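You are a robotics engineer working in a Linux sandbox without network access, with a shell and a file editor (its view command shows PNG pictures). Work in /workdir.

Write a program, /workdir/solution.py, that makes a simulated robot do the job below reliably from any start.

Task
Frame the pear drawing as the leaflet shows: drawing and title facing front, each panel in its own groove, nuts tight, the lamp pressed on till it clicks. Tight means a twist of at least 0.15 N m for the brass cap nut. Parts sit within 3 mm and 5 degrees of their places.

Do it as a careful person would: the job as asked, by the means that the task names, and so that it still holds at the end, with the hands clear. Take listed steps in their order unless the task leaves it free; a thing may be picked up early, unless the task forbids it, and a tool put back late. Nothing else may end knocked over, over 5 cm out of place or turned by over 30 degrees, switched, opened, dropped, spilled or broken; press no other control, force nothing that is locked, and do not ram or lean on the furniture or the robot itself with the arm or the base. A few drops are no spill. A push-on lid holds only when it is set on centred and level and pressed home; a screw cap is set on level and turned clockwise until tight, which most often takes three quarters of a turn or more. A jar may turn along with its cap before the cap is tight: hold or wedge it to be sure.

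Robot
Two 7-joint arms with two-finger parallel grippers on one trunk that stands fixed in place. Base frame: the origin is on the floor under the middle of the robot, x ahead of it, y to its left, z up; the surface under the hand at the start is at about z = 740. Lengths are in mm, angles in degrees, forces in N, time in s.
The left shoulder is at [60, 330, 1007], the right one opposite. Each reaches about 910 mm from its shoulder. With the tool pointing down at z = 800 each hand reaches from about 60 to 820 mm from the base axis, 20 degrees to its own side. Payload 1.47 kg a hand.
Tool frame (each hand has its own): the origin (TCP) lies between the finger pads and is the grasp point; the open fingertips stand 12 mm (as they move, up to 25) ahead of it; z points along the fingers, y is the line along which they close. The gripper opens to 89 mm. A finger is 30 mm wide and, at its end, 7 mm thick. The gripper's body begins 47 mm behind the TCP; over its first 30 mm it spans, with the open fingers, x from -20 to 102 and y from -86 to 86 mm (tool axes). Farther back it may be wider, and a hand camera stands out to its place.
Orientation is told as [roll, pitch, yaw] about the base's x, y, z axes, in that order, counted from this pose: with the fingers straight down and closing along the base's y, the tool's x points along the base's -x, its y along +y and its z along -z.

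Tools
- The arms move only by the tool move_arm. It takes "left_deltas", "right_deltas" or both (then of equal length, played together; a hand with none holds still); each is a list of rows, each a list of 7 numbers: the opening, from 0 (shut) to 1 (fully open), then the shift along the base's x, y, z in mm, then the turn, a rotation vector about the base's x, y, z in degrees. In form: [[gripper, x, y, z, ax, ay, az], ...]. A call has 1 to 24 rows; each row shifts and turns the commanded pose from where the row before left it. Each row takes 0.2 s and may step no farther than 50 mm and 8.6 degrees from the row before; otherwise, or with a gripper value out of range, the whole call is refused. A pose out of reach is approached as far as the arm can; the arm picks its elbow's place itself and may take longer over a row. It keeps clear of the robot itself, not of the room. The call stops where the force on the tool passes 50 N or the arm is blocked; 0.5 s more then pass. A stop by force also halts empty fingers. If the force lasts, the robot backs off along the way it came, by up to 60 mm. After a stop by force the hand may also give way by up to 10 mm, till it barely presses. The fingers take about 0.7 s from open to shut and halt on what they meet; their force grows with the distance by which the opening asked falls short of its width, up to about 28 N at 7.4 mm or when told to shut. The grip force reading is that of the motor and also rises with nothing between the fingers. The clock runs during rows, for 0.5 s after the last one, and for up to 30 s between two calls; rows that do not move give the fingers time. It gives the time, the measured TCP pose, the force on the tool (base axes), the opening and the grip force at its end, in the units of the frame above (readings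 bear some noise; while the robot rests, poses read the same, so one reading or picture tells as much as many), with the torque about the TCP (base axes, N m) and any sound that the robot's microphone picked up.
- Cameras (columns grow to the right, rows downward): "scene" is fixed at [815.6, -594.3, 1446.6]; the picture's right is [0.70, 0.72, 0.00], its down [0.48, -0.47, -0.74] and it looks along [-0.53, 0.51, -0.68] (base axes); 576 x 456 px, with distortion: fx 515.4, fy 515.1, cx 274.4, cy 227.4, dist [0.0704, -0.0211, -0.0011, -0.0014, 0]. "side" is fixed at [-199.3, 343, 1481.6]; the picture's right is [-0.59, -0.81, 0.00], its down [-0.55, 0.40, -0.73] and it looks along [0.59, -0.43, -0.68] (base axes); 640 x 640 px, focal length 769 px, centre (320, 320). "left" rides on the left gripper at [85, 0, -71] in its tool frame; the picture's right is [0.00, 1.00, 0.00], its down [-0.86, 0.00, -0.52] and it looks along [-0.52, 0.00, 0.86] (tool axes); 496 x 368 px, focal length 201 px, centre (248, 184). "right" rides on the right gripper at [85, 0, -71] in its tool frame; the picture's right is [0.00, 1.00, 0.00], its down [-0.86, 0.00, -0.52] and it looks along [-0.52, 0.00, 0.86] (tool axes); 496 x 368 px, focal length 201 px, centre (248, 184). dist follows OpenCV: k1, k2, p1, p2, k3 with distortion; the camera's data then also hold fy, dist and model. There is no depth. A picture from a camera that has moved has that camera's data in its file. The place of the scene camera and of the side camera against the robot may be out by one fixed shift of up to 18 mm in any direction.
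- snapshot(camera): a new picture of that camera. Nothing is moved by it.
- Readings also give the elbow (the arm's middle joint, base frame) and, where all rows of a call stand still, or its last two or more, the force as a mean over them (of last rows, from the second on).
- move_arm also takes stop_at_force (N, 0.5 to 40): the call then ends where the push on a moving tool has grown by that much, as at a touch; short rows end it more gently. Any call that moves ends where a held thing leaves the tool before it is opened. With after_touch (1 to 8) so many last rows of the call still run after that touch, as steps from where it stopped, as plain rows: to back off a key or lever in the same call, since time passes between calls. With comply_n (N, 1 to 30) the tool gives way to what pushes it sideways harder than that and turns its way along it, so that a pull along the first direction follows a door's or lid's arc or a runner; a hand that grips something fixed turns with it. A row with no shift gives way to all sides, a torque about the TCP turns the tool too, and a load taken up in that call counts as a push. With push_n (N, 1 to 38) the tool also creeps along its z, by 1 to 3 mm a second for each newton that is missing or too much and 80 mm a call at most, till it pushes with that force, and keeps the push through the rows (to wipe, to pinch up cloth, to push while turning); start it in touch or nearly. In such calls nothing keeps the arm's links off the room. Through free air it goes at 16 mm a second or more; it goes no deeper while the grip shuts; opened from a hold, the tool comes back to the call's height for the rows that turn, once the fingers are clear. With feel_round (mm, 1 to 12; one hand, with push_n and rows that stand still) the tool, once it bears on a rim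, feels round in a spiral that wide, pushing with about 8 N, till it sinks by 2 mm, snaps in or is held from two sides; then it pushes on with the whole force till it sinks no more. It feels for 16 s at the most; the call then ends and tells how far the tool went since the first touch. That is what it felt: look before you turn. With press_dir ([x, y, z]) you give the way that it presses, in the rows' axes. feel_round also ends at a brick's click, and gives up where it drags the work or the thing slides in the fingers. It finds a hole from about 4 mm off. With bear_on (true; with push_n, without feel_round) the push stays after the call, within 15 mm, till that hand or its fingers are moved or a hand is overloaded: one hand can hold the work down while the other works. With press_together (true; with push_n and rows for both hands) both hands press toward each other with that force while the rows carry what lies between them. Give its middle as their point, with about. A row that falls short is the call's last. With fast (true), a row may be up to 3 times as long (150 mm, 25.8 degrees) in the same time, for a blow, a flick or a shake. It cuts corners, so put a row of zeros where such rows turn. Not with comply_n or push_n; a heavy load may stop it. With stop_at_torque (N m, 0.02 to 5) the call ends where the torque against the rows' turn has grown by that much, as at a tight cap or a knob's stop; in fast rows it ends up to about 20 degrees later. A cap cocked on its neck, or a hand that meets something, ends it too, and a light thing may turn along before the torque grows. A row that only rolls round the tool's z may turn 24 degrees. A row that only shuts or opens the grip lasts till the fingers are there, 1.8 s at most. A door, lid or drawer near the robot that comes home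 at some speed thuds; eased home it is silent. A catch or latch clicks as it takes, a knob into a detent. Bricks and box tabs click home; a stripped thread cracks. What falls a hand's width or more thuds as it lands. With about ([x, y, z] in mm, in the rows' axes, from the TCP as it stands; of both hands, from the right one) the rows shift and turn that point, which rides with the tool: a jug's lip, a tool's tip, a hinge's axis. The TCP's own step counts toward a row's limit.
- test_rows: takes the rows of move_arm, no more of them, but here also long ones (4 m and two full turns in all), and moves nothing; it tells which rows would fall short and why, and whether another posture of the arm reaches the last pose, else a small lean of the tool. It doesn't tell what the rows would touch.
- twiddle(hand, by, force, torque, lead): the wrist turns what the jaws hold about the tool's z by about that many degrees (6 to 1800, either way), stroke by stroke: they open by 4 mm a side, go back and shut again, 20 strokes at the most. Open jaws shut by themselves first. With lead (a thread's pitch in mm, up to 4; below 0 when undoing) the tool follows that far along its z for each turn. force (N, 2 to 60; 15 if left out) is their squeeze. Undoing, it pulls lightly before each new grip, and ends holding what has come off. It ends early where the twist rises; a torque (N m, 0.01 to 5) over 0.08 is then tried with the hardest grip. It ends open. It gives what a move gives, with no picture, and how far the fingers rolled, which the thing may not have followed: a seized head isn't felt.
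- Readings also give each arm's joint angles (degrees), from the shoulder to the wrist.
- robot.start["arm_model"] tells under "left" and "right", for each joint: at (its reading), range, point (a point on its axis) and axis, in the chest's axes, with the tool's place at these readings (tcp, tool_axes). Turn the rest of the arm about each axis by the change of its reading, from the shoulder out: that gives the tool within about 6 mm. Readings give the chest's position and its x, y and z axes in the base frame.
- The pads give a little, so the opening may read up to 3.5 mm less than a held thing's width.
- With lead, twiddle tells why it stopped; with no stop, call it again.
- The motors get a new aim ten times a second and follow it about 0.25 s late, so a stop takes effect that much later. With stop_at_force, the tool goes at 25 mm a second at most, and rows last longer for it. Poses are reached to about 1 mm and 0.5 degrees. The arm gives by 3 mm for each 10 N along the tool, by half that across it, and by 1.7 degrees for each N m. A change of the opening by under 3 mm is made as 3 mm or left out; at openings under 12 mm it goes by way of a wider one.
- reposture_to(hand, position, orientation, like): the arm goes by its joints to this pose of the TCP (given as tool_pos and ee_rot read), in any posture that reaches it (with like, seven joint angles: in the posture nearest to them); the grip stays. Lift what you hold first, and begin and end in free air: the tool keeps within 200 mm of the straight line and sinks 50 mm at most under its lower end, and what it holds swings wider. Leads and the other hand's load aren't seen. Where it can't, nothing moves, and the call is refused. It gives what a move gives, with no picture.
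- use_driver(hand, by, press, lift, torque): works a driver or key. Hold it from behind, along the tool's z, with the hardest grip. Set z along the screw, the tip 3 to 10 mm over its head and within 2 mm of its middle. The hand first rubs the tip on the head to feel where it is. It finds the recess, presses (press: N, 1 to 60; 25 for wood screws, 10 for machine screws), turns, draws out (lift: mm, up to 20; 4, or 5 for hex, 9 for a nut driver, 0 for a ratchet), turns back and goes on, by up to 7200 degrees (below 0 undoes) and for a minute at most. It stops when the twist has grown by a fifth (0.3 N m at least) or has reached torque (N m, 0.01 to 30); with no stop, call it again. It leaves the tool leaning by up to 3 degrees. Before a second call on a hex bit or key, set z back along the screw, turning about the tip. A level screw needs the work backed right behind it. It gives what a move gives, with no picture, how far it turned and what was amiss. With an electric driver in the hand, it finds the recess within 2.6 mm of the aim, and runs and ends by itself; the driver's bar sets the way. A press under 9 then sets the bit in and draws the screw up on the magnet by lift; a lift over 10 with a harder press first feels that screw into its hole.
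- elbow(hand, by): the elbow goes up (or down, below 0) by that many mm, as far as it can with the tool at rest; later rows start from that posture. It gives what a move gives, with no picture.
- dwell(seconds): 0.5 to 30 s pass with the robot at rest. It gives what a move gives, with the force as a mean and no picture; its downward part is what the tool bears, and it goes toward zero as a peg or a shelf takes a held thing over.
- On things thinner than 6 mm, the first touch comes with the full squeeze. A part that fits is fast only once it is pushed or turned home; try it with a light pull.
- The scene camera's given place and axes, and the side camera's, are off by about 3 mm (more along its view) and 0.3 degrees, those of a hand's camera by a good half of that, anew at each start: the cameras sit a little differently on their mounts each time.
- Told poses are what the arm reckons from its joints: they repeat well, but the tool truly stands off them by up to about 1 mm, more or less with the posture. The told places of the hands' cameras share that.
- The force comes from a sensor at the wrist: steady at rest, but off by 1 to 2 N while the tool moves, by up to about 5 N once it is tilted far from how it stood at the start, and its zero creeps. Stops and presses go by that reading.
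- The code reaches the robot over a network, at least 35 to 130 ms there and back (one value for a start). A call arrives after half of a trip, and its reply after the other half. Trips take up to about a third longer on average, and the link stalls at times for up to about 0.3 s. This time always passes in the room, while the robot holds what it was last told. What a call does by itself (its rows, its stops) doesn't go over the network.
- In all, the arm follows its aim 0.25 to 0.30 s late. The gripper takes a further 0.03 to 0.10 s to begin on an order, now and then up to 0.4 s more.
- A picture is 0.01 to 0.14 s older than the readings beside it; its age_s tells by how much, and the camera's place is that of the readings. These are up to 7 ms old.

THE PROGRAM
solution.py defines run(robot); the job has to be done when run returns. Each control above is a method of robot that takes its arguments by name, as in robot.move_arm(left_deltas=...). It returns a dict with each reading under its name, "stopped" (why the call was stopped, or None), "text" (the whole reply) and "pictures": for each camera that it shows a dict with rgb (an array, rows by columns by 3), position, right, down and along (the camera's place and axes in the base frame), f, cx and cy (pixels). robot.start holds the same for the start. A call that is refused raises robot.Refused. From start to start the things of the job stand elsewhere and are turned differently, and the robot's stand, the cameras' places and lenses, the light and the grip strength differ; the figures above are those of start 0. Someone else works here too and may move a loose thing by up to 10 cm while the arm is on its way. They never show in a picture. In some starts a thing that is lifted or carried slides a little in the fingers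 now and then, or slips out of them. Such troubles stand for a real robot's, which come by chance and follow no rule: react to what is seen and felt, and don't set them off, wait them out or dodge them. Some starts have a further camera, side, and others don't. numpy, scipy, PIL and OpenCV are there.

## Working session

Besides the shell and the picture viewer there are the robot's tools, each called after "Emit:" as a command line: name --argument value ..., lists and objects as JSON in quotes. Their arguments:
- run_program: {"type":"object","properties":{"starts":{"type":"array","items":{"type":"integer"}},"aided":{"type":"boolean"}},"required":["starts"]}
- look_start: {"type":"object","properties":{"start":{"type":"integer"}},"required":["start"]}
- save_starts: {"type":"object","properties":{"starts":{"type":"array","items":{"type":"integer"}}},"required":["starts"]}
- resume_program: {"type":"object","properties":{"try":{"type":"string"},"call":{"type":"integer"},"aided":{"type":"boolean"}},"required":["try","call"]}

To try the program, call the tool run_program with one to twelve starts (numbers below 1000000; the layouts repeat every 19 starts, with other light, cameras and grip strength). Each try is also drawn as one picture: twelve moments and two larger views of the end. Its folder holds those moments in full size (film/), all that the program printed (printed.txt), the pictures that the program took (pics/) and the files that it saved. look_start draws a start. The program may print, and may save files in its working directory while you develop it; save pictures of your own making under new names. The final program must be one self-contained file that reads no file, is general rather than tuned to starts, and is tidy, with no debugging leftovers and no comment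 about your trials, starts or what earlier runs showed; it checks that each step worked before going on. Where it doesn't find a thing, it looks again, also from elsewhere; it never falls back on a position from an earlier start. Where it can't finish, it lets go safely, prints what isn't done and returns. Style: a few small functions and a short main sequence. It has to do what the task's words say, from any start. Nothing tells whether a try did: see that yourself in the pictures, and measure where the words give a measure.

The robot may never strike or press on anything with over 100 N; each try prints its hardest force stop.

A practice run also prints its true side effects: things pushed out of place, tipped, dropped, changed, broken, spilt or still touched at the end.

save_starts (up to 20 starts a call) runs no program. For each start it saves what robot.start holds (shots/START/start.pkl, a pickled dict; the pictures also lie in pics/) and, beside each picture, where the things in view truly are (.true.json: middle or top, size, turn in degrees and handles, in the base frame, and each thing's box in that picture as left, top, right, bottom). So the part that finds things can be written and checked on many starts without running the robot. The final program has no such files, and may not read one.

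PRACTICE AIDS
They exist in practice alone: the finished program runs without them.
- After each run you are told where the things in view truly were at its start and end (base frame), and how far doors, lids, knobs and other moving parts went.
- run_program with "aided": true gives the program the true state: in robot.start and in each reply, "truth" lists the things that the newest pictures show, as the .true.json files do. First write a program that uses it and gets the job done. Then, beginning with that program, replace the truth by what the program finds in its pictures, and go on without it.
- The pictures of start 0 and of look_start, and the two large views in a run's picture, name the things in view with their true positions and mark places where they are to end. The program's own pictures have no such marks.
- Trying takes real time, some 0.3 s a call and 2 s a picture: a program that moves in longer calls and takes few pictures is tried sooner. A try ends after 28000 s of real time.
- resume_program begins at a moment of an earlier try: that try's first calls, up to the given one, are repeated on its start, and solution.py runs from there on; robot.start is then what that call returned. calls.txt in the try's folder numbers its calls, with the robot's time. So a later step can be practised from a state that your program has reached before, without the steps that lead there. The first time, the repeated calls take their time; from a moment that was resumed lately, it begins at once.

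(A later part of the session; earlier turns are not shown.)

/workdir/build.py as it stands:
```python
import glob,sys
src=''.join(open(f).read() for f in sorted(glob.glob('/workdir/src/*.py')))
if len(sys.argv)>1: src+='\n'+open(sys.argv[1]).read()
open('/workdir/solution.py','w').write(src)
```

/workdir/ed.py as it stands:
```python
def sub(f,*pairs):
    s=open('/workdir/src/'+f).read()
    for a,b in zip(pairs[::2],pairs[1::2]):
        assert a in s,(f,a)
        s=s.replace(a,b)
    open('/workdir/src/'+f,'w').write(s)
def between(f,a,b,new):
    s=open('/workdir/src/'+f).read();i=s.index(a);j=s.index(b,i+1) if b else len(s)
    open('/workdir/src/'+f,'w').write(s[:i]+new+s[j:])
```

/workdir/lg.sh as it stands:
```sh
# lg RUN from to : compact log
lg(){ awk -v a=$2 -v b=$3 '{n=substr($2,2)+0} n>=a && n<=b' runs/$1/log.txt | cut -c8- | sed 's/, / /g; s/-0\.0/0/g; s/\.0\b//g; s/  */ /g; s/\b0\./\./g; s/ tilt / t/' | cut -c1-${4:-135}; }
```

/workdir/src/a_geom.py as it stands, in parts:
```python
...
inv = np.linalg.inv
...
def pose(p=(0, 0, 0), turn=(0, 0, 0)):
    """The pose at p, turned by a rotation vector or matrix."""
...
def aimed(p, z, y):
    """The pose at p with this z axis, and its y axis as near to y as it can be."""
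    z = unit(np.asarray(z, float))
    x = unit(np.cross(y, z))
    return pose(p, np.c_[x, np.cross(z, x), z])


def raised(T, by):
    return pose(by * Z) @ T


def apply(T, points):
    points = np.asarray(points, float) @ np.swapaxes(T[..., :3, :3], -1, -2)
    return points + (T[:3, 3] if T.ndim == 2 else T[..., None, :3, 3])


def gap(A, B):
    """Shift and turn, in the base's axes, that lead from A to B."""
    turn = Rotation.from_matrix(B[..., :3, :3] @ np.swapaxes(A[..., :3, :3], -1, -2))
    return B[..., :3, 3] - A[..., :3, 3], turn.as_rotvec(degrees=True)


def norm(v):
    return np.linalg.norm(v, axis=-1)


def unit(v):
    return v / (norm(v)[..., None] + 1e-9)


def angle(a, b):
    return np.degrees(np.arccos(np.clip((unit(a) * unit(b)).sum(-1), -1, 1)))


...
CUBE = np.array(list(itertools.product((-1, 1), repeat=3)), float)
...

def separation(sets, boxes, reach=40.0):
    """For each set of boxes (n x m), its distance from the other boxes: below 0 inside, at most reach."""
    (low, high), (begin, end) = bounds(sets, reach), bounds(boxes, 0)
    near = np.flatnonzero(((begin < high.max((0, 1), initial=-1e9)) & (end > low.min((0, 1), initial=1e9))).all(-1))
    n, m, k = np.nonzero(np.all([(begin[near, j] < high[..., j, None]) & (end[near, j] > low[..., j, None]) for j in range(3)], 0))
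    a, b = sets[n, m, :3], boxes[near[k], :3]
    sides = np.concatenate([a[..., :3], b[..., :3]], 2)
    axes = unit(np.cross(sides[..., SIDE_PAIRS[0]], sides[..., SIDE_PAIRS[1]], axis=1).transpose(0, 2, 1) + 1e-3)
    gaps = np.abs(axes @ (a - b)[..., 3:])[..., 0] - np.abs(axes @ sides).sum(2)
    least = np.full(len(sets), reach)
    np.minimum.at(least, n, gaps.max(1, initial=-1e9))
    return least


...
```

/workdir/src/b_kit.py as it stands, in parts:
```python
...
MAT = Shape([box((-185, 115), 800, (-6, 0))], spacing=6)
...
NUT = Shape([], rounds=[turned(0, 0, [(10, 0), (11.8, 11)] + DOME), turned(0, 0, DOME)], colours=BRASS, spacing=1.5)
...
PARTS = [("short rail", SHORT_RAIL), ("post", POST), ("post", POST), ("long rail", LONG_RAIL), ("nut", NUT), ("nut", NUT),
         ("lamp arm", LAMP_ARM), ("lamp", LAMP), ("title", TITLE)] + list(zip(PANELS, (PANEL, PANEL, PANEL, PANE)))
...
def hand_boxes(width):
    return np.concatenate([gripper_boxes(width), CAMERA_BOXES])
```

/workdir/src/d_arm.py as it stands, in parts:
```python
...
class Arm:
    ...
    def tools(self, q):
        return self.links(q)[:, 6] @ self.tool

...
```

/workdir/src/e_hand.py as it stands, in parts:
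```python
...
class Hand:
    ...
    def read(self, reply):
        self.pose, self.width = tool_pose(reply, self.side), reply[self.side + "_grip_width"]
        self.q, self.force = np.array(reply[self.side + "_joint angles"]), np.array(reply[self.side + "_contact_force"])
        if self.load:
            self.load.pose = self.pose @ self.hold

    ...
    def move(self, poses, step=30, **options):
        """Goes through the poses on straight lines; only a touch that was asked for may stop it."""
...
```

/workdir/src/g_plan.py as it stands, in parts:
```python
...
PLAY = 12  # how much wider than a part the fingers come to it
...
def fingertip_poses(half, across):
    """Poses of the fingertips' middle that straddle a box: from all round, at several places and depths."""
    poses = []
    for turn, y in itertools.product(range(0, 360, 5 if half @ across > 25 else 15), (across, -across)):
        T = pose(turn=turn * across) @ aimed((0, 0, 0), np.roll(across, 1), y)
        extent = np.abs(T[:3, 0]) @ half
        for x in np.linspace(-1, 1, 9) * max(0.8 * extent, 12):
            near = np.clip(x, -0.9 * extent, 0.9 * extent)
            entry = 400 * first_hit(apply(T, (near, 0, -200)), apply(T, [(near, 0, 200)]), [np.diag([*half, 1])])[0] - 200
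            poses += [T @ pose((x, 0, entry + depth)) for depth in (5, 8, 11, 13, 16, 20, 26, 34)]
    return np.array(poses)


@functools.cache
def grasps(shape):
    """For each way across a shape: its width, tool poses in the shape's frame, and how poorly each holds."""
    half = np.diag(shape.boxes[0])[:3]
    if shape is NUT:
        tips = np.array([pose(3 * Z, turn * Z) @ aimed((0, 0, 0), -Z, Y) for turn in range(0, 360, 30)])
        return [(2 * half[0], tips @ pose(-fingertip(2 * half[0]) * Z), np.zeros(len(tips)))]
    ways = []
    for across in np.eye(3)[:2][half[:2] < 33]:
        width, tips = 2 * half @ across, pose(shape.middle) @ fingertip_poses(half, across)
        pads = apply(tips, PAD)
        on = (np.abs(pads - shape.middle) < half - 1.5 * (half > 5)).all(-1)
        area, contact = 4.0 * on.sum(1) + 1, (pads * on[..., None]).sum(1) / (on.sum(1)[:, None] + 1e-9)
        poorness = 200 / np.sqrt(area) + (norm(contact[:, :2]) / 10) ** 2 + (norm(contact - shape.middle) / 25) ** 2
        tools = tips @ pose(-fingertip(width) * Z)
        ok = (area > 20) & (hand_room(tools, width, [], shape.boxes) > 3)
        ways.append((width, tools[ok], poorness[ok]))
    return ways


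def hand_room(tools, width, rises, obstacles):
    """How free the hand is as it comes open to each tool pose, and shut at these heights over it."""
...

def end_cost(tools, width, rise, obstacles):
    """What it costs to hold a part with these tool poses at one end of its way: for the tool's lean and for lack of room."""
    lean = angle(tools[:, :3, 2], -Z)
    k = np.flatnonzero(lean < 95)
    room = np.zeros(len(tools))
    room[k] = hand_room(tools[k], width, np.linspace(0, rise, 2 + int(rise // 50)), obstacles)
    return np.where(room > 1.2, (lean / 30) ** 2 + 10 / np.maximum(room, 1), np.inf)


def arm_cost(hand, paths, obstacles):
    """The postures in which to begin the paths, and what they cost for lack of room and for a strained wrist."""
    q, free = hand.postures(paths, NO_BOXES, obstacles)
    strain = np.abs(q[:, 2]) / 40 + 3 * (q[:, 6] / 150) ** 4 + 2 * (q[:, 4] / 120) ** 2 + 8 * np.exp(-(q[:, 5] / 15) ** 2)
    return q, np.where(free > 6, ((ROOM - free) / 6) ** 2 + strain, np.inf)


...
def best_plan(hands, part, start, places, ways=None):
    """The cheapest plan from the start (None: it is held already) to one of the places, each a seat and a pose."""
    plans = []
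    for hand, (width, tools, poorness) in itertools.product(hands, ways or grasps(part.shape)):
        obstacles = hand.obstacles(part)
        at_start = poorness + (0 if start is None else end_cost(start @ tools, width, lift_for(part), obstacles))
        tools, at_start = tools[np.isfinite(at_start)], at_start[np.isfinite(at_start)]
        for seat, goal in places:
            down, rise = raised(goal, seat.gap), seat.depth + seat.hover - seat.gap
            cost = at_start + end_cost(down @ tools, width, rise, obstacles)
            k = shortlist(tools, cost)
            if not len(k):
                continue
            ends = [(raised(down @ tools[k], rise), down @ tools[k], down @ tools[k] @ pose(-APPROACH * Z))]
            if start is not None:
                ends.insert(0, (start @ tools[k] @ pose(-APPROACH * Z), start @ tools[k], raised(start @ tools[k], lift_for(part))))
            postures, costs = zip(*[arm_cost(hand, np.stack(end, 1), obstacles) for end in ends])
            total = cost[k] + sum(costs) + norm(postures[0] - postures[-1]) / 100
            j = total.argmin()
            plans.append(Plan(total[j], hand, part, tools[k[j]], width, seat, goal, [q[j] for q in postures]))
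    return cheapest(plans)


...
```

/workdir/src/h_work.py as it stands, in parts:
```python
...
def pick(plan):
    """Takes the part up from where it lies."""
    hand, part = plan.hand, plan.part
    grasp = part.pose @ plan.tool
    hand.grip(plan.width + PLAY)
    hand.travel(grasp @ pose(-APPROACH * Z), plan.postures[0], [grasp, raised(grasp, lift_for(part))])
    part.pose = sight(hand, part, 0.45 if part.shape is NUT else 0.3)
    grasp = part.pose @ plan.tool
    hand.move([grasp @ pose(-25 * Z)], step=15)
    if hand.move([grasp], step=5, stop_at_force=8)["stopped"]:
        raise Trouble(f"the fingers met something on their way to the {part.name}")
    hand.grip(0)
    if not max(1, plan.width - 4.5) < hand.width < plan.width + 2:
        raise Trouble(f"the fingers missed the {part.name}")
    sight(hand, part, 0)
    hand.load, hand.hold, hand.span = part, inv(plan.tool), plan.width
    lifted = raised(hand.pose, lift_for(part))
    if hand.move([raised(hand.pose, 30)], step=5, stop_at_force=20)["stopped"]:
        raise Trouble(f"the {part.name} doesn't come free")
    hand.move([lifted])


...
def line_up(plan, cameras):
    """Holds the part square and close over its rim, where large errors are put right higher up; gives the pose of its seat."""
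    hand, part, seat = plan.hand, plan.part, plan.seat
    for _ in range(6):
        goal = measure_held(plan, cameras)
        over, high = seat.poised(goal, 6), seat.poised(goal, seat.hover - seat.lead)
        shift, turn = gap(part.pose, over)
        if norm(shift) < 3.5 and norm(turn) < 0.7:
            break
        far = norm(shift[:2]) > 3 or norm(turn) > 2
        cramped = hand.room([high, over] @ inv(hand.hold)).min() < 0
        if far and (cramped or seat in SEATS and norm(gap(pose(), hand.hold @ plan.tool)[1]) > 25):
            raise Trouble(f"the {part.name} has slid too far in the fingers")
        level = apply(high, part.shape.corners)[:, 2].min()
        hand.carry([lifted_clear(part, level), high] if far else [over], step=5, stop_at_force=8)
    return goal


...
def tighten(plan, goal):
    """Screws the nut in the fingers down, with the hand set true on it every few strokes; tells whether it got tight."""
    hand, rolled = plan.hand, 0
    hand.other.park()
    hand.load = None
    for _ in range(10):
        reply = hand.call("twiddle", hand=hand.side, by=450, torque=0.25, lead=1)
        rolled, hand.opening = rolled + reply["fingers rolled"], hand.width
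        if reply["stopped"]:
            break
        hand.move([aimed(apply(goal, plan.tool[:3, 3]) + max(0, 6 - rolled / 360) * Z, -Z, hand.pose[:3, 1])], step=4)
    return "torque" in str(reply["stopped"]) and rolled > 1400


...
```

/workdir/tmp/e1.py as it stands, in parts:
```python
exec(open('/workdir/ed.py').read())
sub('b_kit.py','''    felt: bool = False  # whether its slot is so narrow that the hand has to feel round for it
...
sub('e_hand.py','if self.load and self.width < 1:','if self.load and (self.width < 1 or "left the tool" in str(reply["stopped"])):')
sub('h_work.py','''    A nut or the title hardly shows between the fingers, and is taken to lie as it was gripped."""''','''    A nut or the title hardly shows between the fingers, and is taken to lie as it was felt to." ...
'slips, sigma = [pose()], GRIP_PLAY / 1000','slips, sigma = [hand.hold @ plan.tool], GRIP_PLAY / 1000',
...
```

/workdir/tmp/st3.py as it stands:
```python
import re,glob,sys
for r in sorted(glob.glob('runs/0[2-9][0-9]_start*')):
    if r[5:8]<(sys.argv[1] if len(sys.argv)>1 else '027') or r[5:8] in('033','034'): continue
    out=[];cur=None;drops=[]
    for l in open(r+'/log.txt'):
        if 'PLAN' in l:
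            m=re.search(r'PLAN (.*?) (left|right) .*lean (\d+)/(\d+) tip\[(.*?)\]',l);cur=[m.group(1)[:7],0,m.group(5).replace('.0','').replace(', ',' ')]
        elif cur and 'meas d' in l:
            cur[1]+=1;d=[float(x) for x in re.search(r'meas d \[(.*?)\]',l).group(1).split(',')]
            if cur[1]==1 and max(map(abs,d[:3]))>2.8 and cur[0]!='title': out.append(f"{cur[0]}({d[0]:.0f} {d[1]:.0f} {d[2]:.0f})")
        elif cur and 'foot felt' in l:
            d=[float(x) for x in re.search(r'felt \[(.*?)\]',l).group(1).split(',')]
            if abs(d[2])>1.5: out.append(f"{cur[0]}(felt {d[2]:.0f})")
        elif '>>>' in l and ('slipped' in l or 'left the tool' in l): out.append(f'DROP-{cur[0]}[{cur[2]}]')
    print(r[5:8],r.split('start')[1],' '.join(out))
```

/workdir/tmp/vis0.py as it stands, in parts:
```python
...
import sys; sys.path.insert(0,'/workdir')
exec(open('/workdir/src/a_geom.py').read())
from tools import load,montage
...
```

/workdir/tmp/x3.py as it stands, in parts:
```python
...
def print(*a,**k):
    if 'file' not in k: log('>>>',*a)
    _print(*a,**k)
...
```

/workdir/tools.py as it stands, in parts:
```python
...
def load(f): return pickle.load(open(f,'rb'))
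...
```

```bash
cd /workdir && cp -r src tmp/src_034 && python - <<'E'
exec(open('/workdir/ed.py').read())
sub('g_plan.py',
'for depth in (5, 8, 11, 13, 16, 20, 26, 34)]','for depth in (5, 8, 11, 14, 17, 20, 26, 34)]',
'''def grasps(shape):
    """For each way across a shape: its width, tool poses in the shape's frame, and how poorly each holds."""''',
'''def grasps(shape, up):
    """For each way across a shape: its width, tool poses in the shape's frame, and how poorly each holds.

    A good hold has much of the pads on the part, near its middle and well below the side that is up."""''',
'pose(3 * Z, turn * Z) @ aimed((0, 0, 0), -Z, Y)','pose(1.7 * Z, turn * Z) @ aimed((0, 0, 0), -Z, Y)',
'''        on = (np.abs(pads - shape.middle) < half - 1.5 * (half > 5)).all(-1)
''','''        on, deep = [(np.abs(pads + by * unit(np.array(up)) - shape.middle) < half - 1.5 * (half > 5)).all(-1) for by in (0, 9)]
''',
'''(norm(contact - shape.middle) / 25) ** 2
''','''(norm(contact - shape.middle) / 25) ** 2
        poorness += 100 / np.sqrt(4 * deep.sum(1) + 10)
''',
'ways or grasps(part.shape))','ways or grasps(part.shape, tuple(start[2, :3].round())))')
sub('h_work.py',
'''    if hand.move([grasp], step=5, stop_at_force=8)["stopped"]:''','''    if hand.move([grasp], step=5, stop_at_force=8)["stopped"] and norm(gap(hand.pose, grasp)[0]) > 3:''',
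'+ max(0, 6 - rolled / 360) * Z','+ max(1.3, 7.3 - rolled / 360) * Z')
E
grep -n "grasps(" tmp/logged.py tmp/k8.py dev.py | cut -c1-160; grep -n "plan\b" tmp/logged.py | cut -c1-220 | head; python tmp/st3.py 025 | tail -40 | cut -c1-200
```

```text
36:_np=next_plan
37:def next_plan(hands,name):
44:def pick(plan):
48:        pickle.dump(dict(views=[v.raw for v in views],state=_state([plan.hand,plan.hand.other]),part=plan.hand.scene.parts.index(plan.part),T=F),open(f"m{_S['n']}.pk",'wb'));return F
50:    try: _pick(plan)
53:def measure(plan,views,sigma,frame,guesses):
54:    st=_state([plan.hand,plan.hand.other]);T,goal=_measure(plan,views,sigma,frame,guesses);b=plan.hand.scene.others(plan.part)
55:    log('  meas d',_rel(plan.part.pose,T),'goal',_r(goal[:3,3]-plan.goal[:3,3]),'off',_rel(goal,T),'sup',[round(support(plan.part.shape,T,[v],b),2).item() for v in views],_tr(plan.part,T,views))
56:    pickle.dump(dict(views=[v.raw for v in views],backs=[v.backdrop and v.backdrop.raw for v in views],truth=[v.truth for v in views],state=st,part=plan.hand.scene.parts.index(plan.part),T=T,goal=plan.goal,seat=SEATS.
77:def press(hands,plan,goal,height):
026 1 
026 16 
026 2 
027 1 DROP-post[0 0 62] post(-10 2 -8) post(1 3 1)
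027 16 short r(-1 -0 -9) DROP-short r[0 -0 5]
027 2 window (0 5 -0)
028 19 
028 21 short r(0 -1 9) post(-0 -13 -7) backing(0 -2 -5) pear dr(1 -3 0) lamp ar(5 -1 1) DROP-title[3 0 19]
028 23 
028 24 
028 26 post(-0 -42 9) backing(-0 0 -3)
028 27 
028 28 lamp ar(4 0 -0)
028 29 DROP-short r[0 -0 5] DROP-post[0 5 96] post(1 5 -2) backing(-0 -1 -6) long ra(-0 -0 -4)
028 31 
028 32 
028 33 
028 37 
029 1 
029 5 
030 0 
030 13 
030 18 
030 9 
031 38 post(-0 -5 -7) window (-0 0 -5) DROP-nut[0 0 3]
031 39 post(-0 -4 1)
031 40 
031 41 lamp ar(3 -0 2)
031 44 
031 47 
031 49 short r(-0 -1 -6) post(-0 0 -4) backing(-0 -1 -4) DROP-long ra[0 -0 5] long ra(-0 1 -7)
031 51 DROP-short r[0 -0 5] post(0 -3 2) pear dr(-0 -1 -4) DROP-clear p[0 0 135] lamp ar(3 -1 0)
031 53 post(0 0 -4) pear dr(3 -2 0) DROP-window [0 0 135]
031 54 
031 55 DROP-nut[0 0 3]
031 56 post(-2 -0 -3)
032 57 
032 60 post(-0 8 -5) post(-0 3 -0) clear p(0 -2 -8)
032 74 DROP-short r[0 -0 5]
032 75 backing(1 -0 3)
```

```bash
cd /workdir && sed -n 37,43p tmp/logged.py | cut -c1-330; python build.py tmp/logged.py && (timeout 560 python dry.py 17 > tmp/d17.txt 2>&1 & timeout 560 python dry.py 10 > tmp/d10.txt 2>&1; wait); for s in 17 10; do tail -2 tmp/d$s.txt; grep -h "PLAN\|plan " /tmp/dry$s/log.txt | cut -c1-170; done
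```

```text
def next_plan(hands,name):
    pickle.dump(_state(hands),open(f"state{_S['n']}.pk",'wb'));t=time.time()
    p=_np(hands,name);a,b=p.part.pose@p.tool,p.goal@p.tool
    log(f"PLAN {p.part.name} {p.hand.side} c{p.cost:.0f} w{p.width:.0f} lean {angle(a[:3,2],-Z):.0f}/{angle(b[:3,2],-Z):.0f} tip{_r(apply(p.tool,(0,0,fingertip(p.width))),0)} to {p.seat.name} {_r(p.goal[:3,3],0)} ({time.time()-t:.0f}s, real {time.time()-_T0:.0f})")
    return p
_fo=fit_one
_pick=pick
Not done: nut, nut, lamp arm, lamp, title
17 clock 784 calls 448
    44 #25 PLAN short rail right c48 w40 lean 8/0 tip[0.0, -0.0, 5.0] to short rail [555.0, -95.0, 768.0] (1s, real 6)
    81 #52 PLAN post right c20 w22 lean 45/45 tip[-4.0, 0.0, 92.0] to post [555.0, 11.0, 754.0] (7s, real 19)
   114 #78 PLAN post right c34 w40 lean 0/90 tip[0.0, 6.0, 113.0] to post [555.0, -201.0, 754.0] (1s, real 28)
   150 #104 PLAN backing board left c20 w3 lean 15/15 tip[0.0, -13.0, 115.0] to backing board [566.0, -95.0, 784.0] (1s, real 33)
   208 #135 PLAN pear drawing right c22 w3 lean 15/15 tip[0.0, 13.0, 115.0] to pear drawing [558.0, -95.0, 784.0] (0s, real 39)
   270 #168 PLAN window mount right c22 w3 lean 15/15 tip[0.0, 13.0, 115.0] to window mount [551.0, -95.0, 784.0] (0s, real 44)
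   329 #200 PLAN clear pane left c22 w3 lean 15/15 tip[0.0, -13.0, 115.0] to clear pane [543.0, -95.0, 784.0] (1s, real 50)
   392 #233 PLAN long rail right c34 w40 lean 0/0 tip[0.0, -25.0, 2.0] to long rail [555.0, -95.0, 933.0] (1s, real 59)
   431 #261 PLAN lamp right c78 w22 lean 0/0 tip[0.0, -0.0, 2.0] to rest [431.0, 30.0, 746.0] (8s, real 74)
Not done: nut, nut, lamp arm, lamp, title
10 clock 723 calls 421
    41 #26 PLAN short rail right c50 w40 lean 13/0 tip[0.0, -0.0, 5.0] to short rail [455.0, 5.0, 768.0] (1s, real 5)
    77 #53 PLAN post right c19 w22 lean 0/0 tip[-0.0, 0.0, 145.0] to post [455.0, 111.0, 754.0] (4s, real 14)
   119 #81 PLAN post right c36 w40 lean 15/75 tip[0.0, 3.0, 79.0] to post [455.0, -102.0, 754.0] (1s, real 21)
   157 #108 PLAN backing board left c18 w3 lean 1/0 tip[0.0, 0.0, 114.0] to backing board [466.0, 5.0, 784.0] (1s, real 26)
   210 #139 PLAN pear drawing left c19 w3 lean 1/0 tip[0.0, 0.0, 114.0] to pear drawing [459.0, 5.0, 784.0] (0s, real 33)
   260 #170 PLAN window mount left c19 w3 lean 1/0 tip[0.0, 0.0, 114.0] to window mount [451.0, 5.0, 784.0] (0s, real 39)
   310 #201 PLAN clear pane left c19 w3 lean 1/0 tip[0.0, 0.0, 114.0] to clear pane [444.0, 5.0, 784.0] (1s, real 45)
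   359 #232 PLAN long rail left c48 w40 lean 0/0 tip[0.0, -0.0, 5.0] to long rail [455.0, 5.0, 933.0] (1s, real 53)
```

```bash
cd /workdir && grep -h Trouble tmp/d17.txt | sort | uniq -c; cat > tmp/q1.py <<'E'
exec(open('/workdir/dev.py').read())
for s in (10,17):
    B,L,P=pickle.load(open(f'/workdir/tmp/scene{s}.pk','rb'))
    print(B[:3,3].round(2))
    for (n,sh),T in zip(PARTS[:8],P): print(n, round(apply(T,sh.corners)[:,2].min(),2), T[2,:3].round(3))
E
python tmp/q1.py
```

```text
     10 Trouble: no hand can take the nut
[449.92   4.57 745.99]
short rail 740.08 [ 0.23 -0.    0.97]
post 749.99 [-0.  0.  1.]
post 745.99 [ 0. -1.  0.]
long rail 745.99 [0. 0. 1.]
nut 745.99 [-0.  0.  1.]
nut 745.99 [-0. -0.  1.]
lamp arm 748.99 [-0. -0.  1.]
lamp 745.99 [0. 0. 1.]
[549.6  -95.08 746.01]
short rail 740.07 [-0.13  0.03  0.99]
post 746.01 [ 0. -1. -0.]
post 746.01 [ 0. -0.  1.]
long rail 746.01 [-0.  0.  1.]
nut 746.01 [-0.  0.  1.]
nut 746.01 [-0.  0.  1.]
lamp arm 749.0 [-0.  0.  1.]
lamp 746.01 [-0.  0.  1.]
```

```bash
cd /workdir && grep -n "def load\|def mload\|class FakeHand\|def restore\|def from_state" -A6 dev.py | cut -c1-260 | head -50; ls /tmp/dry10/state*.pk | tail -3; grep -h "Trouble" tmp/d10.txt | sort | uniq -c; grep -n "1.7 \* Z" src/g_plan.py
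```

```text
7:class FakeHand:
8-    def __init__(s,side='right'): s.mount=pose();s.side=side;s.backdrop=None
9-def survey_views(s):
10-    f=sorted(glob.glob(f'/workdir/runs/*_start{s}/survey.pk'))[-1]
11-    hs={k:FakeHand(k) for k in('left','right')}
12-    return [View(p,hs[k],rb) for p,k,rb in load(f)]
13-COLS=[(255,255,0),(255,0,255),(0,255,255),(0,0,255),(255,100,0),(255,255,255),(0,255,0),(0,128,255)]
--
68:def mload(f):
69-    m=load(f);st=m['state'];sc=Scene();sc.board=sc.plinth.pose=sc.holders.pose=st['board'];sc.leaflet.pose=st['leaflet'];sc.known=True;sc.rack=st.get('rack');sc.plinth.pose=st.get('plinth',st['board'])
70-    for p,(T,k) in zip(sc.parts,st['parts']): p.pose,p.seat=T,None if k is None else SEATS[k]
71-    hs={k:FakeHand(k) for k in('left','right')}
72-    for k in hs: hs[k].mount=st['mounts'][k];hs[k].scene=sc
73-    m['views']=[View(p,hs[k],rb) for p,k,rb in m['views']]
74-    for v,b in zip(m['views'],m.get('backs',())): v.backdrop=b and View(b[0],hs[b[1]],b[2])
/tmp/dry10/state80.pk
/tmp/dry10/state81.pk
/tmp/dry10/state93.pk
     10 Trouble: no hand can take the nut
45:        tips = np.array([pose(1.7 * Z, turn * Z) @ aimed((0, 0, 0), -Z, Y) for turn in range(0, 360, 30)])
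```

```bash
cd /workdir && cat > tmp/q1.py <<'E'
exec(open('/workdir/dev.py').read())
B,L,P=pickle.load(open(f'/workdir/tmp/scene10.pk','rb'))
w,t,p=grasps(NUT,(0,0,1))[0]
print(w,hand_room(P[4]@t,w,[0],B@MAT.boxes))
for o in (w,w+PLAY): print(apply(P[4]@t[0]@hand_boxes(o),CUBE)[...,2].min())
E
python tmp/q1.py
```

```text
23.6 [1. 1. 1. 1. 1. 1. 1. 1. 1. 1. 1. 1.]
747.6888104080759
748.3260556386034
```

```bash
cd /workdir && python - <<'E'
exec(open('/workdir/ed.py').read())
sub('a_geom.py','least = np.full(len(sets), reach)','least = np.full(len(sets), float(reach))','reach=40.0','reach=40')
sub('g_plan.py','(5, 8, 11, 14, 17, 20, 26, 34)','(5, 8, 11, 13, 14, 17, 20, 26, 34)','hand_room(tools, width, [], shape.boxes) > 3)','hand_room(tools, width, [], shape.boxes) > 3.9)')
between('g_plan.py','def end_cost','def arm_cost','''def end_cost(tools, width, rise, obstacles):
    """What it costs to hold a part with these tool poses at one end of its way: for the tool's lean and for lack of room.

    Heights are known best, so the fingers need less room below them than beside them."""
    lean = angle(tools[:, :3, 2], -Z)
    k = np.flatnonzero(lean < 95)
    room = np.zeros(len(tools))
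    room[k] = hand_room(raised(tools[k], 4), width, np.linspace(0, rise - 4, 2 + int(rise // 50)), obstacles)
    k = np.flatnonzero((room > 2) & (room < 5.5))
    room[k] *= hand_room(tools[k], width, [0], obstacles) > 1.5
    return np.where(room > 2, (lean / 30) ** 2 + 10 / np.maximum(room, 1), np.inf)


''')
sub('h_work.py','inv(hand.hold)).min() < 0','inv(hand.hold)).min() < -1')
E
grep -n "room(\|free > \|free\[k\]" src/*.py | cut -c1-170
python build.py tmp/logged.py && (timeout 560 python dry.py 17 > tmp/d17.txt 2>&1 & timeout 560 python dry.py 10 > tmp/d10.txt 2>&1; wait); for s in 17 10; do tail -2 tmp/d$s.txt; grep -h "PLAN\|plan " /tmp/dry$s/log.txt | cut -c12-90; done
```

```text
src/e_hand.py:76:    def room(self, poses):
src/e_hand.py:107:                better = free > best[k]
src/e_hand.py:130:            if lack[k].max() < 6 or not tries_left and free[k].min() > min(6, *free_ends) - 2:
src/e_hand.py:187:            free = [path for path in paths if self.room(path).min() > min(3, *self.room(path[:1])) - 1]
src/e_hand.py:211:        options += [(cost[k], hand, tools[k], q[k]) for k in np.flatnonzero(free > 12)]
src/g_plan.py:56:        ok = (area > 20) & (hand_room(tools, width, [], shape.boxes) > 3.9)
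src/g_plan.py:61:def hand_room(tools, width, rises, obstacles):
src/g_plan.py:78:    room[k] = hand_room(raised(tools[k], 4), width, np.linspace(0, rise - 4, 2 + int(rise // 50)), obstacles)
src/g_plan.py:80:    room[k] *= hand_room(tools[k], width, [0], obstacles) > 1.5
src/g_plan.py:88:    return q, np.where(free > 6, ((ROOM - free) / 6) ** 2 + strain, np.inf)
src/h_work.py:141:        cramped = hand.room([high, over] @ inv(hand.hold)).min() < -1
src/h_work.py:206:        options += [(cost[k], hand, tools[k], above[k], q[k]) for k in np.flatnonzero(free > 5)]
The drawing is framed.
17 clock 2175 calls 416
PLAN short rail right c23 w40 lean 8/0 tip[0.0, -0.0, 2.0] to short rail [555.0
PLAN post right c20 w22 lean 45/45 tip[-4.0, 0.0, 92.0] to post [555.0, 11.0, 7
PLAN post right c30 w40 lean 15/75 tip[0.0, 5.0, 95.0] to post [555.0, -201.0, 
 PLAN backing board left c20 w3 lean 15/15 tip[0.0, -13.0, 115.0] to backing bo
 PLAN pear drawing right c20 w3 lean 15/15 tip[0.0, 13.0, 115.0] to pear drawin
 PLAN window mount right c20 w3 lean 15/15 tip[0.0, 13.0, 115.0] to window moun
 PLAN clear pane left c20 w3 lean 15/15 tip[0.0, -13.0, 115.0] to clear pane [5
 PLAN long rail left c23 w40 lean 0/0 tip[0.0, -0.0, 2.0] to long rail [555.0, 
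 PLAN nut right c3 w24 lean 0/0 tip[0.0, 0.0, 2.0] to nut [555.0, -201.0, 949.0
 PLAN nut right c4 w24 lean 0/0 tip[0.0, 0.0, 2.0] to nut [555.0, 11.0, 949.0] 
 PLAN lamp arm right c23 w12 lean 0/0 tip[-9.0, 0.0, 32.0] to lamp arm [555.0, 
 PLAN lamp right c24 w22 lean 0/0 tip[0.0, -0.0, 2.0] to lamp [516.0, -95.0, 99
 PLAN title left c66 w60 lean 45/45 tip[10.0, 0.0, 20.0] to title [519.0, -95.0
The drawing is framed.
10 clock 2169 calls 442
PLAN short rail right c27 w40 lean 13/0 tip[0.0, -0.0, 3.0] to short rail [455.
PLAN post right c19 w22 lean 0/0 tip[-0.0, 0.0, 145.0] to post [455.0, 111.0, 7
PLAN post right c32 w40 lean 15/75 tip[0.0, 5.0, 78.0] to post [455.0, -102.0, 
 PLAN backing board left c18 w3 lean 1/0 tip[0.0, 0.0, 114.0] to backing board 
 PLAN pear drawing left c18 w3 lean 1/0 tip[0.0, 0.0, 114.0] to pear drawing [4
 PLAN window mount left c18 w3 lean 1/0 tip[0.0, 0.0, 114.0] to window mount [4
 PLAN clear pane left c18 w3 lean 1/0 tip[0.0, 0.0, 114.0] to clear pane [444.0
 PLAN long rail left c23 w40 lean 0/0 tip[0.0, -0.0, 2.0] to long rail [455.0, 
 PLAN nut right c3 w24 lean 0/0 tip[0.0, 0.0, 2.0] to nut [455.0, -101.0, 949.0
 PLAN nut right c4 w24 lean 0/0 tip[0.0, 0.0, 2.0] to nut [455.0, 111.0, 949.0]
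 PLAN lamp arm right c24 w12 lean 0/0 tip[-9.0, 0.0, 32.0] to lamp arm [455.0, 
 PLAN lamp right c24 w22 lean 0/0 tip[0.0, -0.0, 2.0] to lamp [416.0, 5.0, 998.
 PLAN title right c85 w3 lean 0/0 tip[0.0, -0.0, 12.0] to rest [316.0, 29.0, 74
 PLAN title right c62 w60 lean 45/45 tip[10.0, 0.0, 20.0] to title [419.0, 5.0,
```

```bash
cd /workdir && grep -h "PLAN title" runs/03[12]*/log.txt | sed 's/.*PLAN//' | cut -c1-70 | sed 's/-0\.0/0/g; s/\.0//g' | sort | uniq -c
```

```text
      2  title left c44 w60 lean 45/45 tip[10, 0, 20] to title [369, -
      1  title left c59 w3 lean 0/0 tip[0, 0, 13] to rest [278, -23,
      1  title left c59 w3 lean 0/0 tip[0, 0, 13] to rest [350, 32, 
      1  title left c60 w3 lean 0/0 tip[0, 0, 13] to rest [299, -56,
      1  title left c63 w3 lean 0/0 tip[0, 0, 13] to rest [323, 40, 
      1  title right c44 w60 lean 45/45 tip[10, 0, 20] to title [418, 
      1  title right c44 w60 lean 45/45 tip[10, 0, 20] to title [469, 
      2  title right c45 w60 lean 45/45 tip[10, 0, 20] to title [369, 
      1  title right c45 w60 lean 45/45 tip[10, 0, 20] to title [419, 
      1  title right c45 w60 lean 50/50 tip[7, 0, 23] to title [469, 4
      1  title right c48 w60 lean 35/35 tip[6, 0, 20] to title [418, 1
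      1  title right c60 w3 lean 0/0 tip[0, 0, 13] to rest [256, -38
      1  title right c60 w3 lean 0/0 tip[0, 0, 13] to rest [265, -96
      1  title right c60 w3 lean 0/0 tip[0, 0, 13] to rest [312, -25
      1  title right c61 w3 lean 0/0 tip[0, 0, 13] to rest [281, 125
      1  title right c64 w60 lean 25/25 tip[1, 0, 19] to title [470, -
      1  title right c66 w60 lean 25/25 tip[1, 0, 19] to title [469, 4
      1  title right c66 w60 lean 25/25 tip[1, 0, 19] to title [469, 6
```

Emit:
run_program --starts '[74,75]'

```text
start 74: the program ran to its end; ended at 1704 s after 791 calls; force stops 0; side effects: none; picture: runs/035_start74/film.png
truly, at the start (base frame, mm): short bottom rail middle [359.0, 15.0, 753.0], turned 99.0 degrees; grooved post middle [658.0, -153.0, 757.0], turned -165.0 degrees; grooved post middle [390.0, -457.0, 849.0], turned 155.0 degrees; clear pane middle [573.0, 190.0, 824.0], turned -90.0 degrees; window mount middle [487.0, 190.0, 824.0], turned -90.0 degrees; pear drawing middle [528.0, 190.0, 824.0], turned -90.0 degrees; backing board middle [618.0, 190.0, 824.0], turned -90.0 degrees; long top rail middle [400.0, -295.0, 767.0], turned 78.0 degrees; lamp arm middle [605.0, -450.0, 778.0], turned -90.0 degrees; title plate middle [410.0, 195.0, 763.0], turned -90.0 degrees; brass cap nut middle [520.0, -295.0, 756.0], turned -90.0 degrees; brass cap nut middle [521.0, -372.0, 756.0], turned -143.0 degrees; picture lamp middle [470.0, -430.0, 754.0], turned -90.0 degrees; frame plinth middle [550.0, -95.0, 762.0], turned -90.0 degrees; green parts board middle [515.0, -95.0, 758.0], turned -90.0 degrees
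truly, at the end (base frame, mm): short bottom rail middle [555.0, -95.0, 776.0], turned 90.0 degrees; grooved post middle [555.0, -201.0, 857.0], turned 89.0 degrees; grooved post middle [555.0, 11.0, 857.0], turned -90.0 degrees; clear pane middle [544.0, -94.0, 858.0], turned -90.0 degrees; window mount middle [551.0, -94.0, 858.0], turned -90.0 degrees; pear drawing middle [559.0, -94.0, 858.0], turned -90.0 degrees; backing board middle [566.0, -94.0, 858.0], turned -90.0 degrees; long top rail middle [555.0, -96.0, 954.0], turned 90.0 degrees; lamp arm middle [605.0, -450.0, 778.0], turned -90.0 degrees; title plate middle [410.0, 195.0, 763.0], turned -90.0 degrees; brass cap nut middle [402.0, 73.0, 756.0], turned -39.0 degrees; brass cap nut middle [555.0, -201.0, 959.0], turned -135.0 degrees; picture lamp middle [470.0, -430.0, 754.0], turned -90.0 degrees
Trouble: the left hand didn't get through: out of reach
Trouble: the left hand didn't get through: out of reach
Trouble: the left hand didn't get through: out of reach
Trouble: the left hand didn't get through: out of reach
Trouble: the left hand didn't get through: out of reach
Trouble: the left hand didn't get through: out of reach
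Trouble: the nut slipped out of the fingers
Trouble: the nut is no longer where it was
Trouble: the nut is no longer where it was
Trouble: the nut doesn't go into its seat
Not done: nut, lamp arm, lamp, title

start 75: the program ran to its end; ended at 1532 s after 654 calls; force stops 0; side effects: none; picture: runs/035_start75/film.png
truly, at the start (base frame, mm): short bottom rail middle [475.0, 238.0, 754.0], turned -90.0 degrees; grooved post middle [682.0, -171.0, 849.0], turned 146.0 degrees; grooved post middle [720.0, -321.0, 766.0], turned 95.0 degrees; clear pane middle [673.0, 290.0, 824.0], turned -90.0 degrees; window mount middle [587.0, 290.0, 824.0], turned -90.0 degrees; pear drawing middle [628.0, 290.0, 824.0], turned -90.0 degrees; backing board middle [718.0, 290.0, 824.0], turned -90.0 degrees; long top rail middle [520.0, -140.0, 767.0], turned -90.0 degrees; lamp arm middle [705.0, -351.0, 778.0], turned -87.0 degrees; title plate middle [510.0, 295.0, 763.0], turned -90.0 degrees; brass cap nut middle [620.0, -195.0, 756.0], turned -90.0 degrees; brass cap nut middle [620.0, -255.0, 756.0], turned -90.0 degrees; picture lamp middle [591.0, -337.0, 754.0], turned 100.0 degrees; frame plinth middle [650.0, 5.0, 762.0], turned -90.0 degrees; green parts board middle [615.0, 5.0, 758.0], turned -90.0 degrees
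truly, at the end (base frame, mm): short bottom rail middle [655.0, 5.0, 776.0], turned -90.0 degrees; grooved post middle [655.0, -101.0, 857.0], turned 89.0 degrees; grooved post middle [655.0, 111.0, 857.0], turned -91.0 degrees; clear pane middle [644.0, 5.0, 858.0], turned -90.0 degrees; window mount middle [652.0, 5.0, 858.0], turned -90.0 degrees; pear drawing middle [659.0, 4.0, 858.0], turned -90.0 degrees; backing board middle [667.0, 4.0, 858.0], turned -90.0 degrees; long top rail middle [655.0, 5.0, 954.0], turned -90.0 degrees; lamp arm middle [635.0, 5.0, 978.0], turned -90.0 degrees; title plate middle [619.0, 4.0, 774.0], turned -90.0 degrees; brass cap nut middle [655.0, -101.0, 959.0], turned -113.0 degrees; brass cap nut middle [655.0, 111.0, 959.0], turned -55.0 degrees; picture lamp middle [616.0, 5.0, 1005.0], turned 90.0 degrees
Trouble: the post doesn't go into its seat
Trouble: the long rail is no longer where it was
The drawing is framed.
```

```bash
cd /workdir && grep -n "PLAN\|Trouble\|TROUBLE" runs/035_start74/log.txt | sed 's/-0\.0/0/g; s/\.0//g; s/  */ /g' | cut -c1-120; grep -n "out of reach" runs/035_start74/calls.log | cut -c1-330 | head -3
```

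```text
4: 83 #27 PLAN short rail right c23 w40 lean 0/0 tip[0, 0, 2] to short rail [555, -95, 768] (1s, real 158)
14: 130 #60 PLAN post right c20 w22 lean 45/45 tip[-4, 0, 92] to post [555, 11, 754] (7s, real 270)
22: 180 #86 PLAN post right c30 w40 lean 15/75 tip[0, 5, 95] to post [555, -201, 754] (2s, real 392)
36: 233 #125 PLAN backing board left c20 w3 lean 15/15 tip[0, -13, 115] to backing board [566, -95, 784] (1s, real 532)
41: 251 #138 >>> Trouble: the left hand didn't get through: out of reach
54: 318 #187 PLAN backing board left c20 w3 lean 15/15 tip[0, -13, 115] to backing board [566, -95, 784] (1s, real 740)
58: 359 #200 >>> Trouble: the left hand didn't get through: out of reach
65: 427 #238 PLAN backing board left c20 w3 lean 15/15 tip[0, -13, 115] to backing board [566, -95, 784] (0s, real 953)
69: 464 #250 >>> Trouble: the left hand didn't get through: out of reach
77: 533 #290 PLAN backing board left c20 w3 lean 15/15 tip[0, -13, 115] to backing board [566, -95, 784] (1s, real 1146)
81: 571 #302 >>> Trouble: the left hand didn't get through: out of reach
88: 630 #338 PLAN backing board left c20 w3 lean 15/15 tip[0, -13, 115] to backing board [566, -95, 784] (1s, real 1299)
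92: 664 #350 >>> Trouble: the left hand didn't get through: out of reach
99: 726 #388 PLAN backing board left c20 w3 lean 15/15 tip[0, -13, 115] to backing board [566, -95, 784] (1s, real 1485)
103: 764 #400 >>> Trouble: the left hand didn't get through: out of reach
110: 832 #437 PLAN backing board left c20 w3 lean 15/15 tip[0, -13, 115] to backing board [566, -95, 784] (1s, real 1685
118: 915 #469 PLAN pear drawing right c20 w3 lean 15/15 tip[0, 13, 115] to pear drawing [559, -95, 784] (1s, real 1857)
126: 982 #501 PLAN window mount right c20 w3 lean 15/15 tip[0, 13, 115] to window mount [551, -95, 784] (1s, real 2038)
134: 1046 #532 PLAN clear pane left c20 w3 lean 15/15 tip[0, -13, 115] to clear pane [544, -95, 784] (1s, real 2214)
142: 1112 #563 PLAN long rail left c23 w40 lean 0/0 tip[0, 0, 2] to long rail [555, -95, 933] (1s, real 2389)
150: 1158 #590 PLAN nut right c3 w24 lean 0/0 tip[0, 0, 2] to nut [555, -201, 949] (7s, real 2497)
162: 1402 #627 PLAN nut right c4 w24 lean 0/0 tip[0, 0, 2] to nut [555, 11, 949] (2s, real 3142)
166: 1419 #637 >>> Trouble: the nut slipped out of the fingers
168: 1449 #654 PLAN nut right c4 w24 lean 0/0 tip[0, 0, 2] to nut [555, 11, 949] (2s, real 3237)
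170: 1475 #657 >>> Trouble: the nut is no longer where it was
172: 1502 #673 PLAN nut right c4 w24 lean 0/0 tip[0, 0, 2] to nut [555, 11, 949] (1s, real 3296)
174: 1519 #676 >>> Trouble: the nut is no longer where it was
176: 1545 #692 PLAN nut right c4 w24 lean 0/0 tip[0, 0, 2] to nut [555, 11, 949] (2s, real 3350)
210: 1644 #770 >>> Trouble: the nut doesn't go into its seat
76:   251 #138 l move_arm 1  [563.8, -112.8, 1119.7] [-0.2, 15.3, 90.1] F [-1.0, 0.3, -0.4] M [-0.04, -0.14, 0.04] w 2.9 q [36.0, 48.0, 1.0, 24.0, 11.0, 99.0, -50.0]  {'left hand out of reach, approached as far as the arm can': 'row 1 (row 1: the arm is stretched; short by 5.0 mm and 0.0 degrees)'}
110:   359 #200 l move_arm 1  [563.9, -112.8, 1118.4] [-0.2, 15.1, 89.8] F [-0.1, 0.1, -0.6] M [-0.04, -0.03, 0.01] w 2.9 q [35.0, 48.0, 5.0, 25.0, 8.0, 98.0, -50.0]  {'left hand out of reach, approached as far as the arm can': 'row 1 (row 1: the arm is stretched; short by 5.0 mm and 0.0 degrees)'}
140:   464 #250 l move_arm 1  [564.0, -112.4, 1118.8] [-0.1, 15.2, 90.0] F [-0.5, 0.1, -0.2] M [-0.01, -0.09, 0.03] w 2.9 q [36.0, 48.0, 3.0, 24.0, 10.0, 98.0, -50.0]  {'left hand out of reach, approached as far as the arm can': 'row 1 (row 1: the arm is stretched; short by 5.0 mm and 0.0 degrees)'}
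```

```bash
cd /workdir && sed -n 71,80p runs/035_start74/calls.log | sed 's/, / /g; s/F \[.*\] w/w/' | cut -c1-150; . ./lg.sh; lg 035_start74 125 187 | cut -c1-140; grep -h "out of reach" runs/0[23]*/calls.log | sed 's/.*q \[/q[/; s/, / /g; s/\.0//g; s/hand out of reach approached as far as the arm can//' | cut -c1-170 | awk 'NR<=14'
```

```text
   244 #131 l move_arm 1  [616.5 184.9 889.1] [-1.6 15.1 89.5] w 2.9 q [37.0 25.0 -31.0 102.0 33.0 57.0 -101.0]  
   246 #133 l move_arm 7 20 [616.6 184.8 918.7] [-1.4 15.1 89.5] w 2.9 q [37.0 23.0 -32.0 100.0 31.0 60.0 -98.0]  
   247 #134 l move_arm 5  [615.9 183.9 1053.8] [-1.3 15.0 89.5] w 2.9 q [37.0 19.0 -35.0 84.0 26.0 79.0 -91.0]  
   249 #136 l reposture_to 0  [608.4 -7.0 1088.8] [-1.7 9.8 84.7] w 2.9 q [35.0 35.0 -13.0 51.0 16.0 90.0 -70.0]  
   250 #137 l reposture_to 0  [562.2 -112.5 1118.6] [-0.1 15.2 90.1] w 2.9 q [37.0 52.0 1.0 16.0 12.0 102.0 -49.0]  
   251 #138 l move_arm 1  [563.8 -112.8 1119.7] [-0.2 15.3 90.1] w 2.9 q [36.0 48.0 1.0 24.0 11.0 99.0 -50.0]  {'left hand out of reach approached as 
   255 #139 l move_arm 13  [619.2 169.0 953.3] [0.1 15.2 89.8] w 2.9 q [9.0 20.0 2.0 95.0 16.0 63.0 -86.0]  
   259 #141 r reposture_to 0  [445.4 -290.4 1004.7] [-0.2 75.4 -90.3] w 52.5 q [-53.0 5.0 25.0 128.0 58.0 98.0 -138.0]  
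   262 #142 r reposture_to 0  [435.5 43.7 1005.2] [-28.3 -24.6 72.2] w 52.5 q [47.0 -8.0 1.0 132.0 -37.0 28.0 -169.0]  
   263 #143 r reposture_to 0  [512.8 121.3 954.5] [-28.5 -24.1 72.3] w 52.5 q [46.0 16.0 1.0 111.0 -41.0 25.0 -166.0]  
#125 meas d [.1 .4 -.4 -.6 .1 -.8] goal [-.1 .1 .1] off [0 .6 -.5 -.2 0 -.7] sup [.75 .53] 
#125 PLAN backing board left c20 w3 lean 15/15 tip[0 -13 115] to backing board [566 -95 784] (1s real 532)
#128 seen [-.2 -.1 0 -.1 .2 -.2] support .84
#132 seen [-.1 -.4 .1 0 -.4 0] support .69
#135 ! refused left reposture_to it found no way there; nothing moved [37 19 -35 84 26 79 -91] [36 52 4 17 9 102 -49]
#138 ! left move_arm [563.8 -112.8 1119.7] [-1 .3 -.4] [04 -.14 .04] None {'left hand out of reach approached as far as the arm can': '
#138 >>> Trouble: the left hand didn't get through: out of reach
#148 meas d [.1 -.7 .5 .1 0 0] goal [0 0 0] off [.4 -.4 51.4 0 .1 -.2] sup [.11 .55] 
#151 meas d [-.1 .2 -.5 0 0 0] goal [0 0 0] off [.5 .3 32.1 0 .1 -.2] sup [.13 .54] 
#152 dip aim [0 0 0] foot [0 -.5 26.2] F [-1 .6 .7]
#154 meas d [-.1 .1 .3 0 0 0] goal [0 0 0] off [0 -.4 26.5 .1 .2 -.2] sup [.1 .58] 
#157 meas d [0 .4 -.4 -.1 0 0] goal [0 0 0] off [.2 .1 32.1 0 .1 -.2] sup [.15 .5] 
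#158 dip aim [0 0 0] foot [.2 -.3 26.3] F [-.9 .3 .7]
#160 meas d [0 -.4 .1 0 0 0] goal [0 0 0] off [.2 -.7 26.4 0 .2 -.2] sup [.09 .67] 
#163 meas d [-.1 -.2 .3 0 0 0] goal [0 0 0] off [-.9 -.7 32.3 0 .1 -.2] sup [.12 .64] 
#164 dip aim [.1 -.7 0] foot [.5 -.3 15.2] F [-.6 0 -.7]
#166 meas d [0 .3 -1 .1 0 0] goal [0 0 0] off [.4 0 14.2 .1 .1 -.2] sup [.11 .61] 
#171 meas d [0 -.3 -3.5 -.1 .2 .2] goal [0 0 0] off [0 -.6 1.5 .1 .2 0] sup [.37 .62] 
#187 survey 8 [549.8 -95.1] [('long rail' [399 -295 755]) ('nut' [519 -295 756]) ('nut' [520 -372 756]) ('lamp arm' [605 -450 792]) ('l
#187 PLAN backing board left c20 w3 lean 15/15 tip[0 -13 115] to backing board [566 -95 784] (1s real 740)
q[27 -25 67 131 -50 70 -152]  {'right ': "row 5 (row 5: the arm would meet the robot's body; short by 24 mm and 5 degrees)"}
q[27 -25 67 131 -50 70 -152]  {'right ': "row 1 (row 1: the arm would meet the robot's body; short by 28 mm and 2 degrees)"}
q[27 -25 67 131 -50 70 -152]  {'right ': "row 1 (row 1: the arm would meet the robot's body; short by 28 mm and 1 degrees)"}
q[53 23 33 119 -55 56 -64]  {'right ': 'row 2 (row 2: the arm would meet the other arm; short by 25 mm and 4 degrees)'}
q[57 22 30 115 -54 58 -63]  {'right ': 'row 7 (row 7: the arm would meet the other arm; short by 26 mm and 4 degrees)'}
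q[49 20 39 110 -55 69 -70]  {'right ': 'row 7 (row 7: the arm would meet the other arm; short by 21 mm and 2 degrees)'}
q[50 22 34 119 -57 62 -67]  {'right ': 'row 6 (row 6: the arm would meet the other arm; short by 7 mm and 1 degrees)'}
q[48 24 37 117 -58 63 -64]  {'right ': 'row 6 (row 6: the arm would meet the other arm; short by 27 mm and 4 degrees)'}
q[53 24 33 116 -58 61 -62]  {'right ': 'row 7 (row 7: the arm would meet the other arm; short by 8 mm and 1 degrees)'}
q[56 24 32 120 -63 71 -44]  {'right ': 'row 22 (row 22: the arm would meet the other arm; short by 9 mm and 2 degrees)'}
q[45 28 43 113 -65 61 -52]  {'right ': 'row 6 (row 6: the arm would meet the other arm; short by 18 mm and 4 degrees)'}
q[47 30 36 109 -74 65 -54]  {'right ': 'row 2 (row 2: the arm would meet the other arm; short by 5 mm and 0 degrees)'}
q[39 5 29 138 -35 50 -35]  {'right ': 'row 8 (row 8: the arm would meet the other arm; short by 1 mm and 4 degrees)'}
q[38 33 56 113 -61 89 -26]  {'left ': 'row 19 (row 19: the arm would meet the other arm; short by 28 mm and 3 degrees)' 'head pan tilt': [-5.6 56.4]}
```

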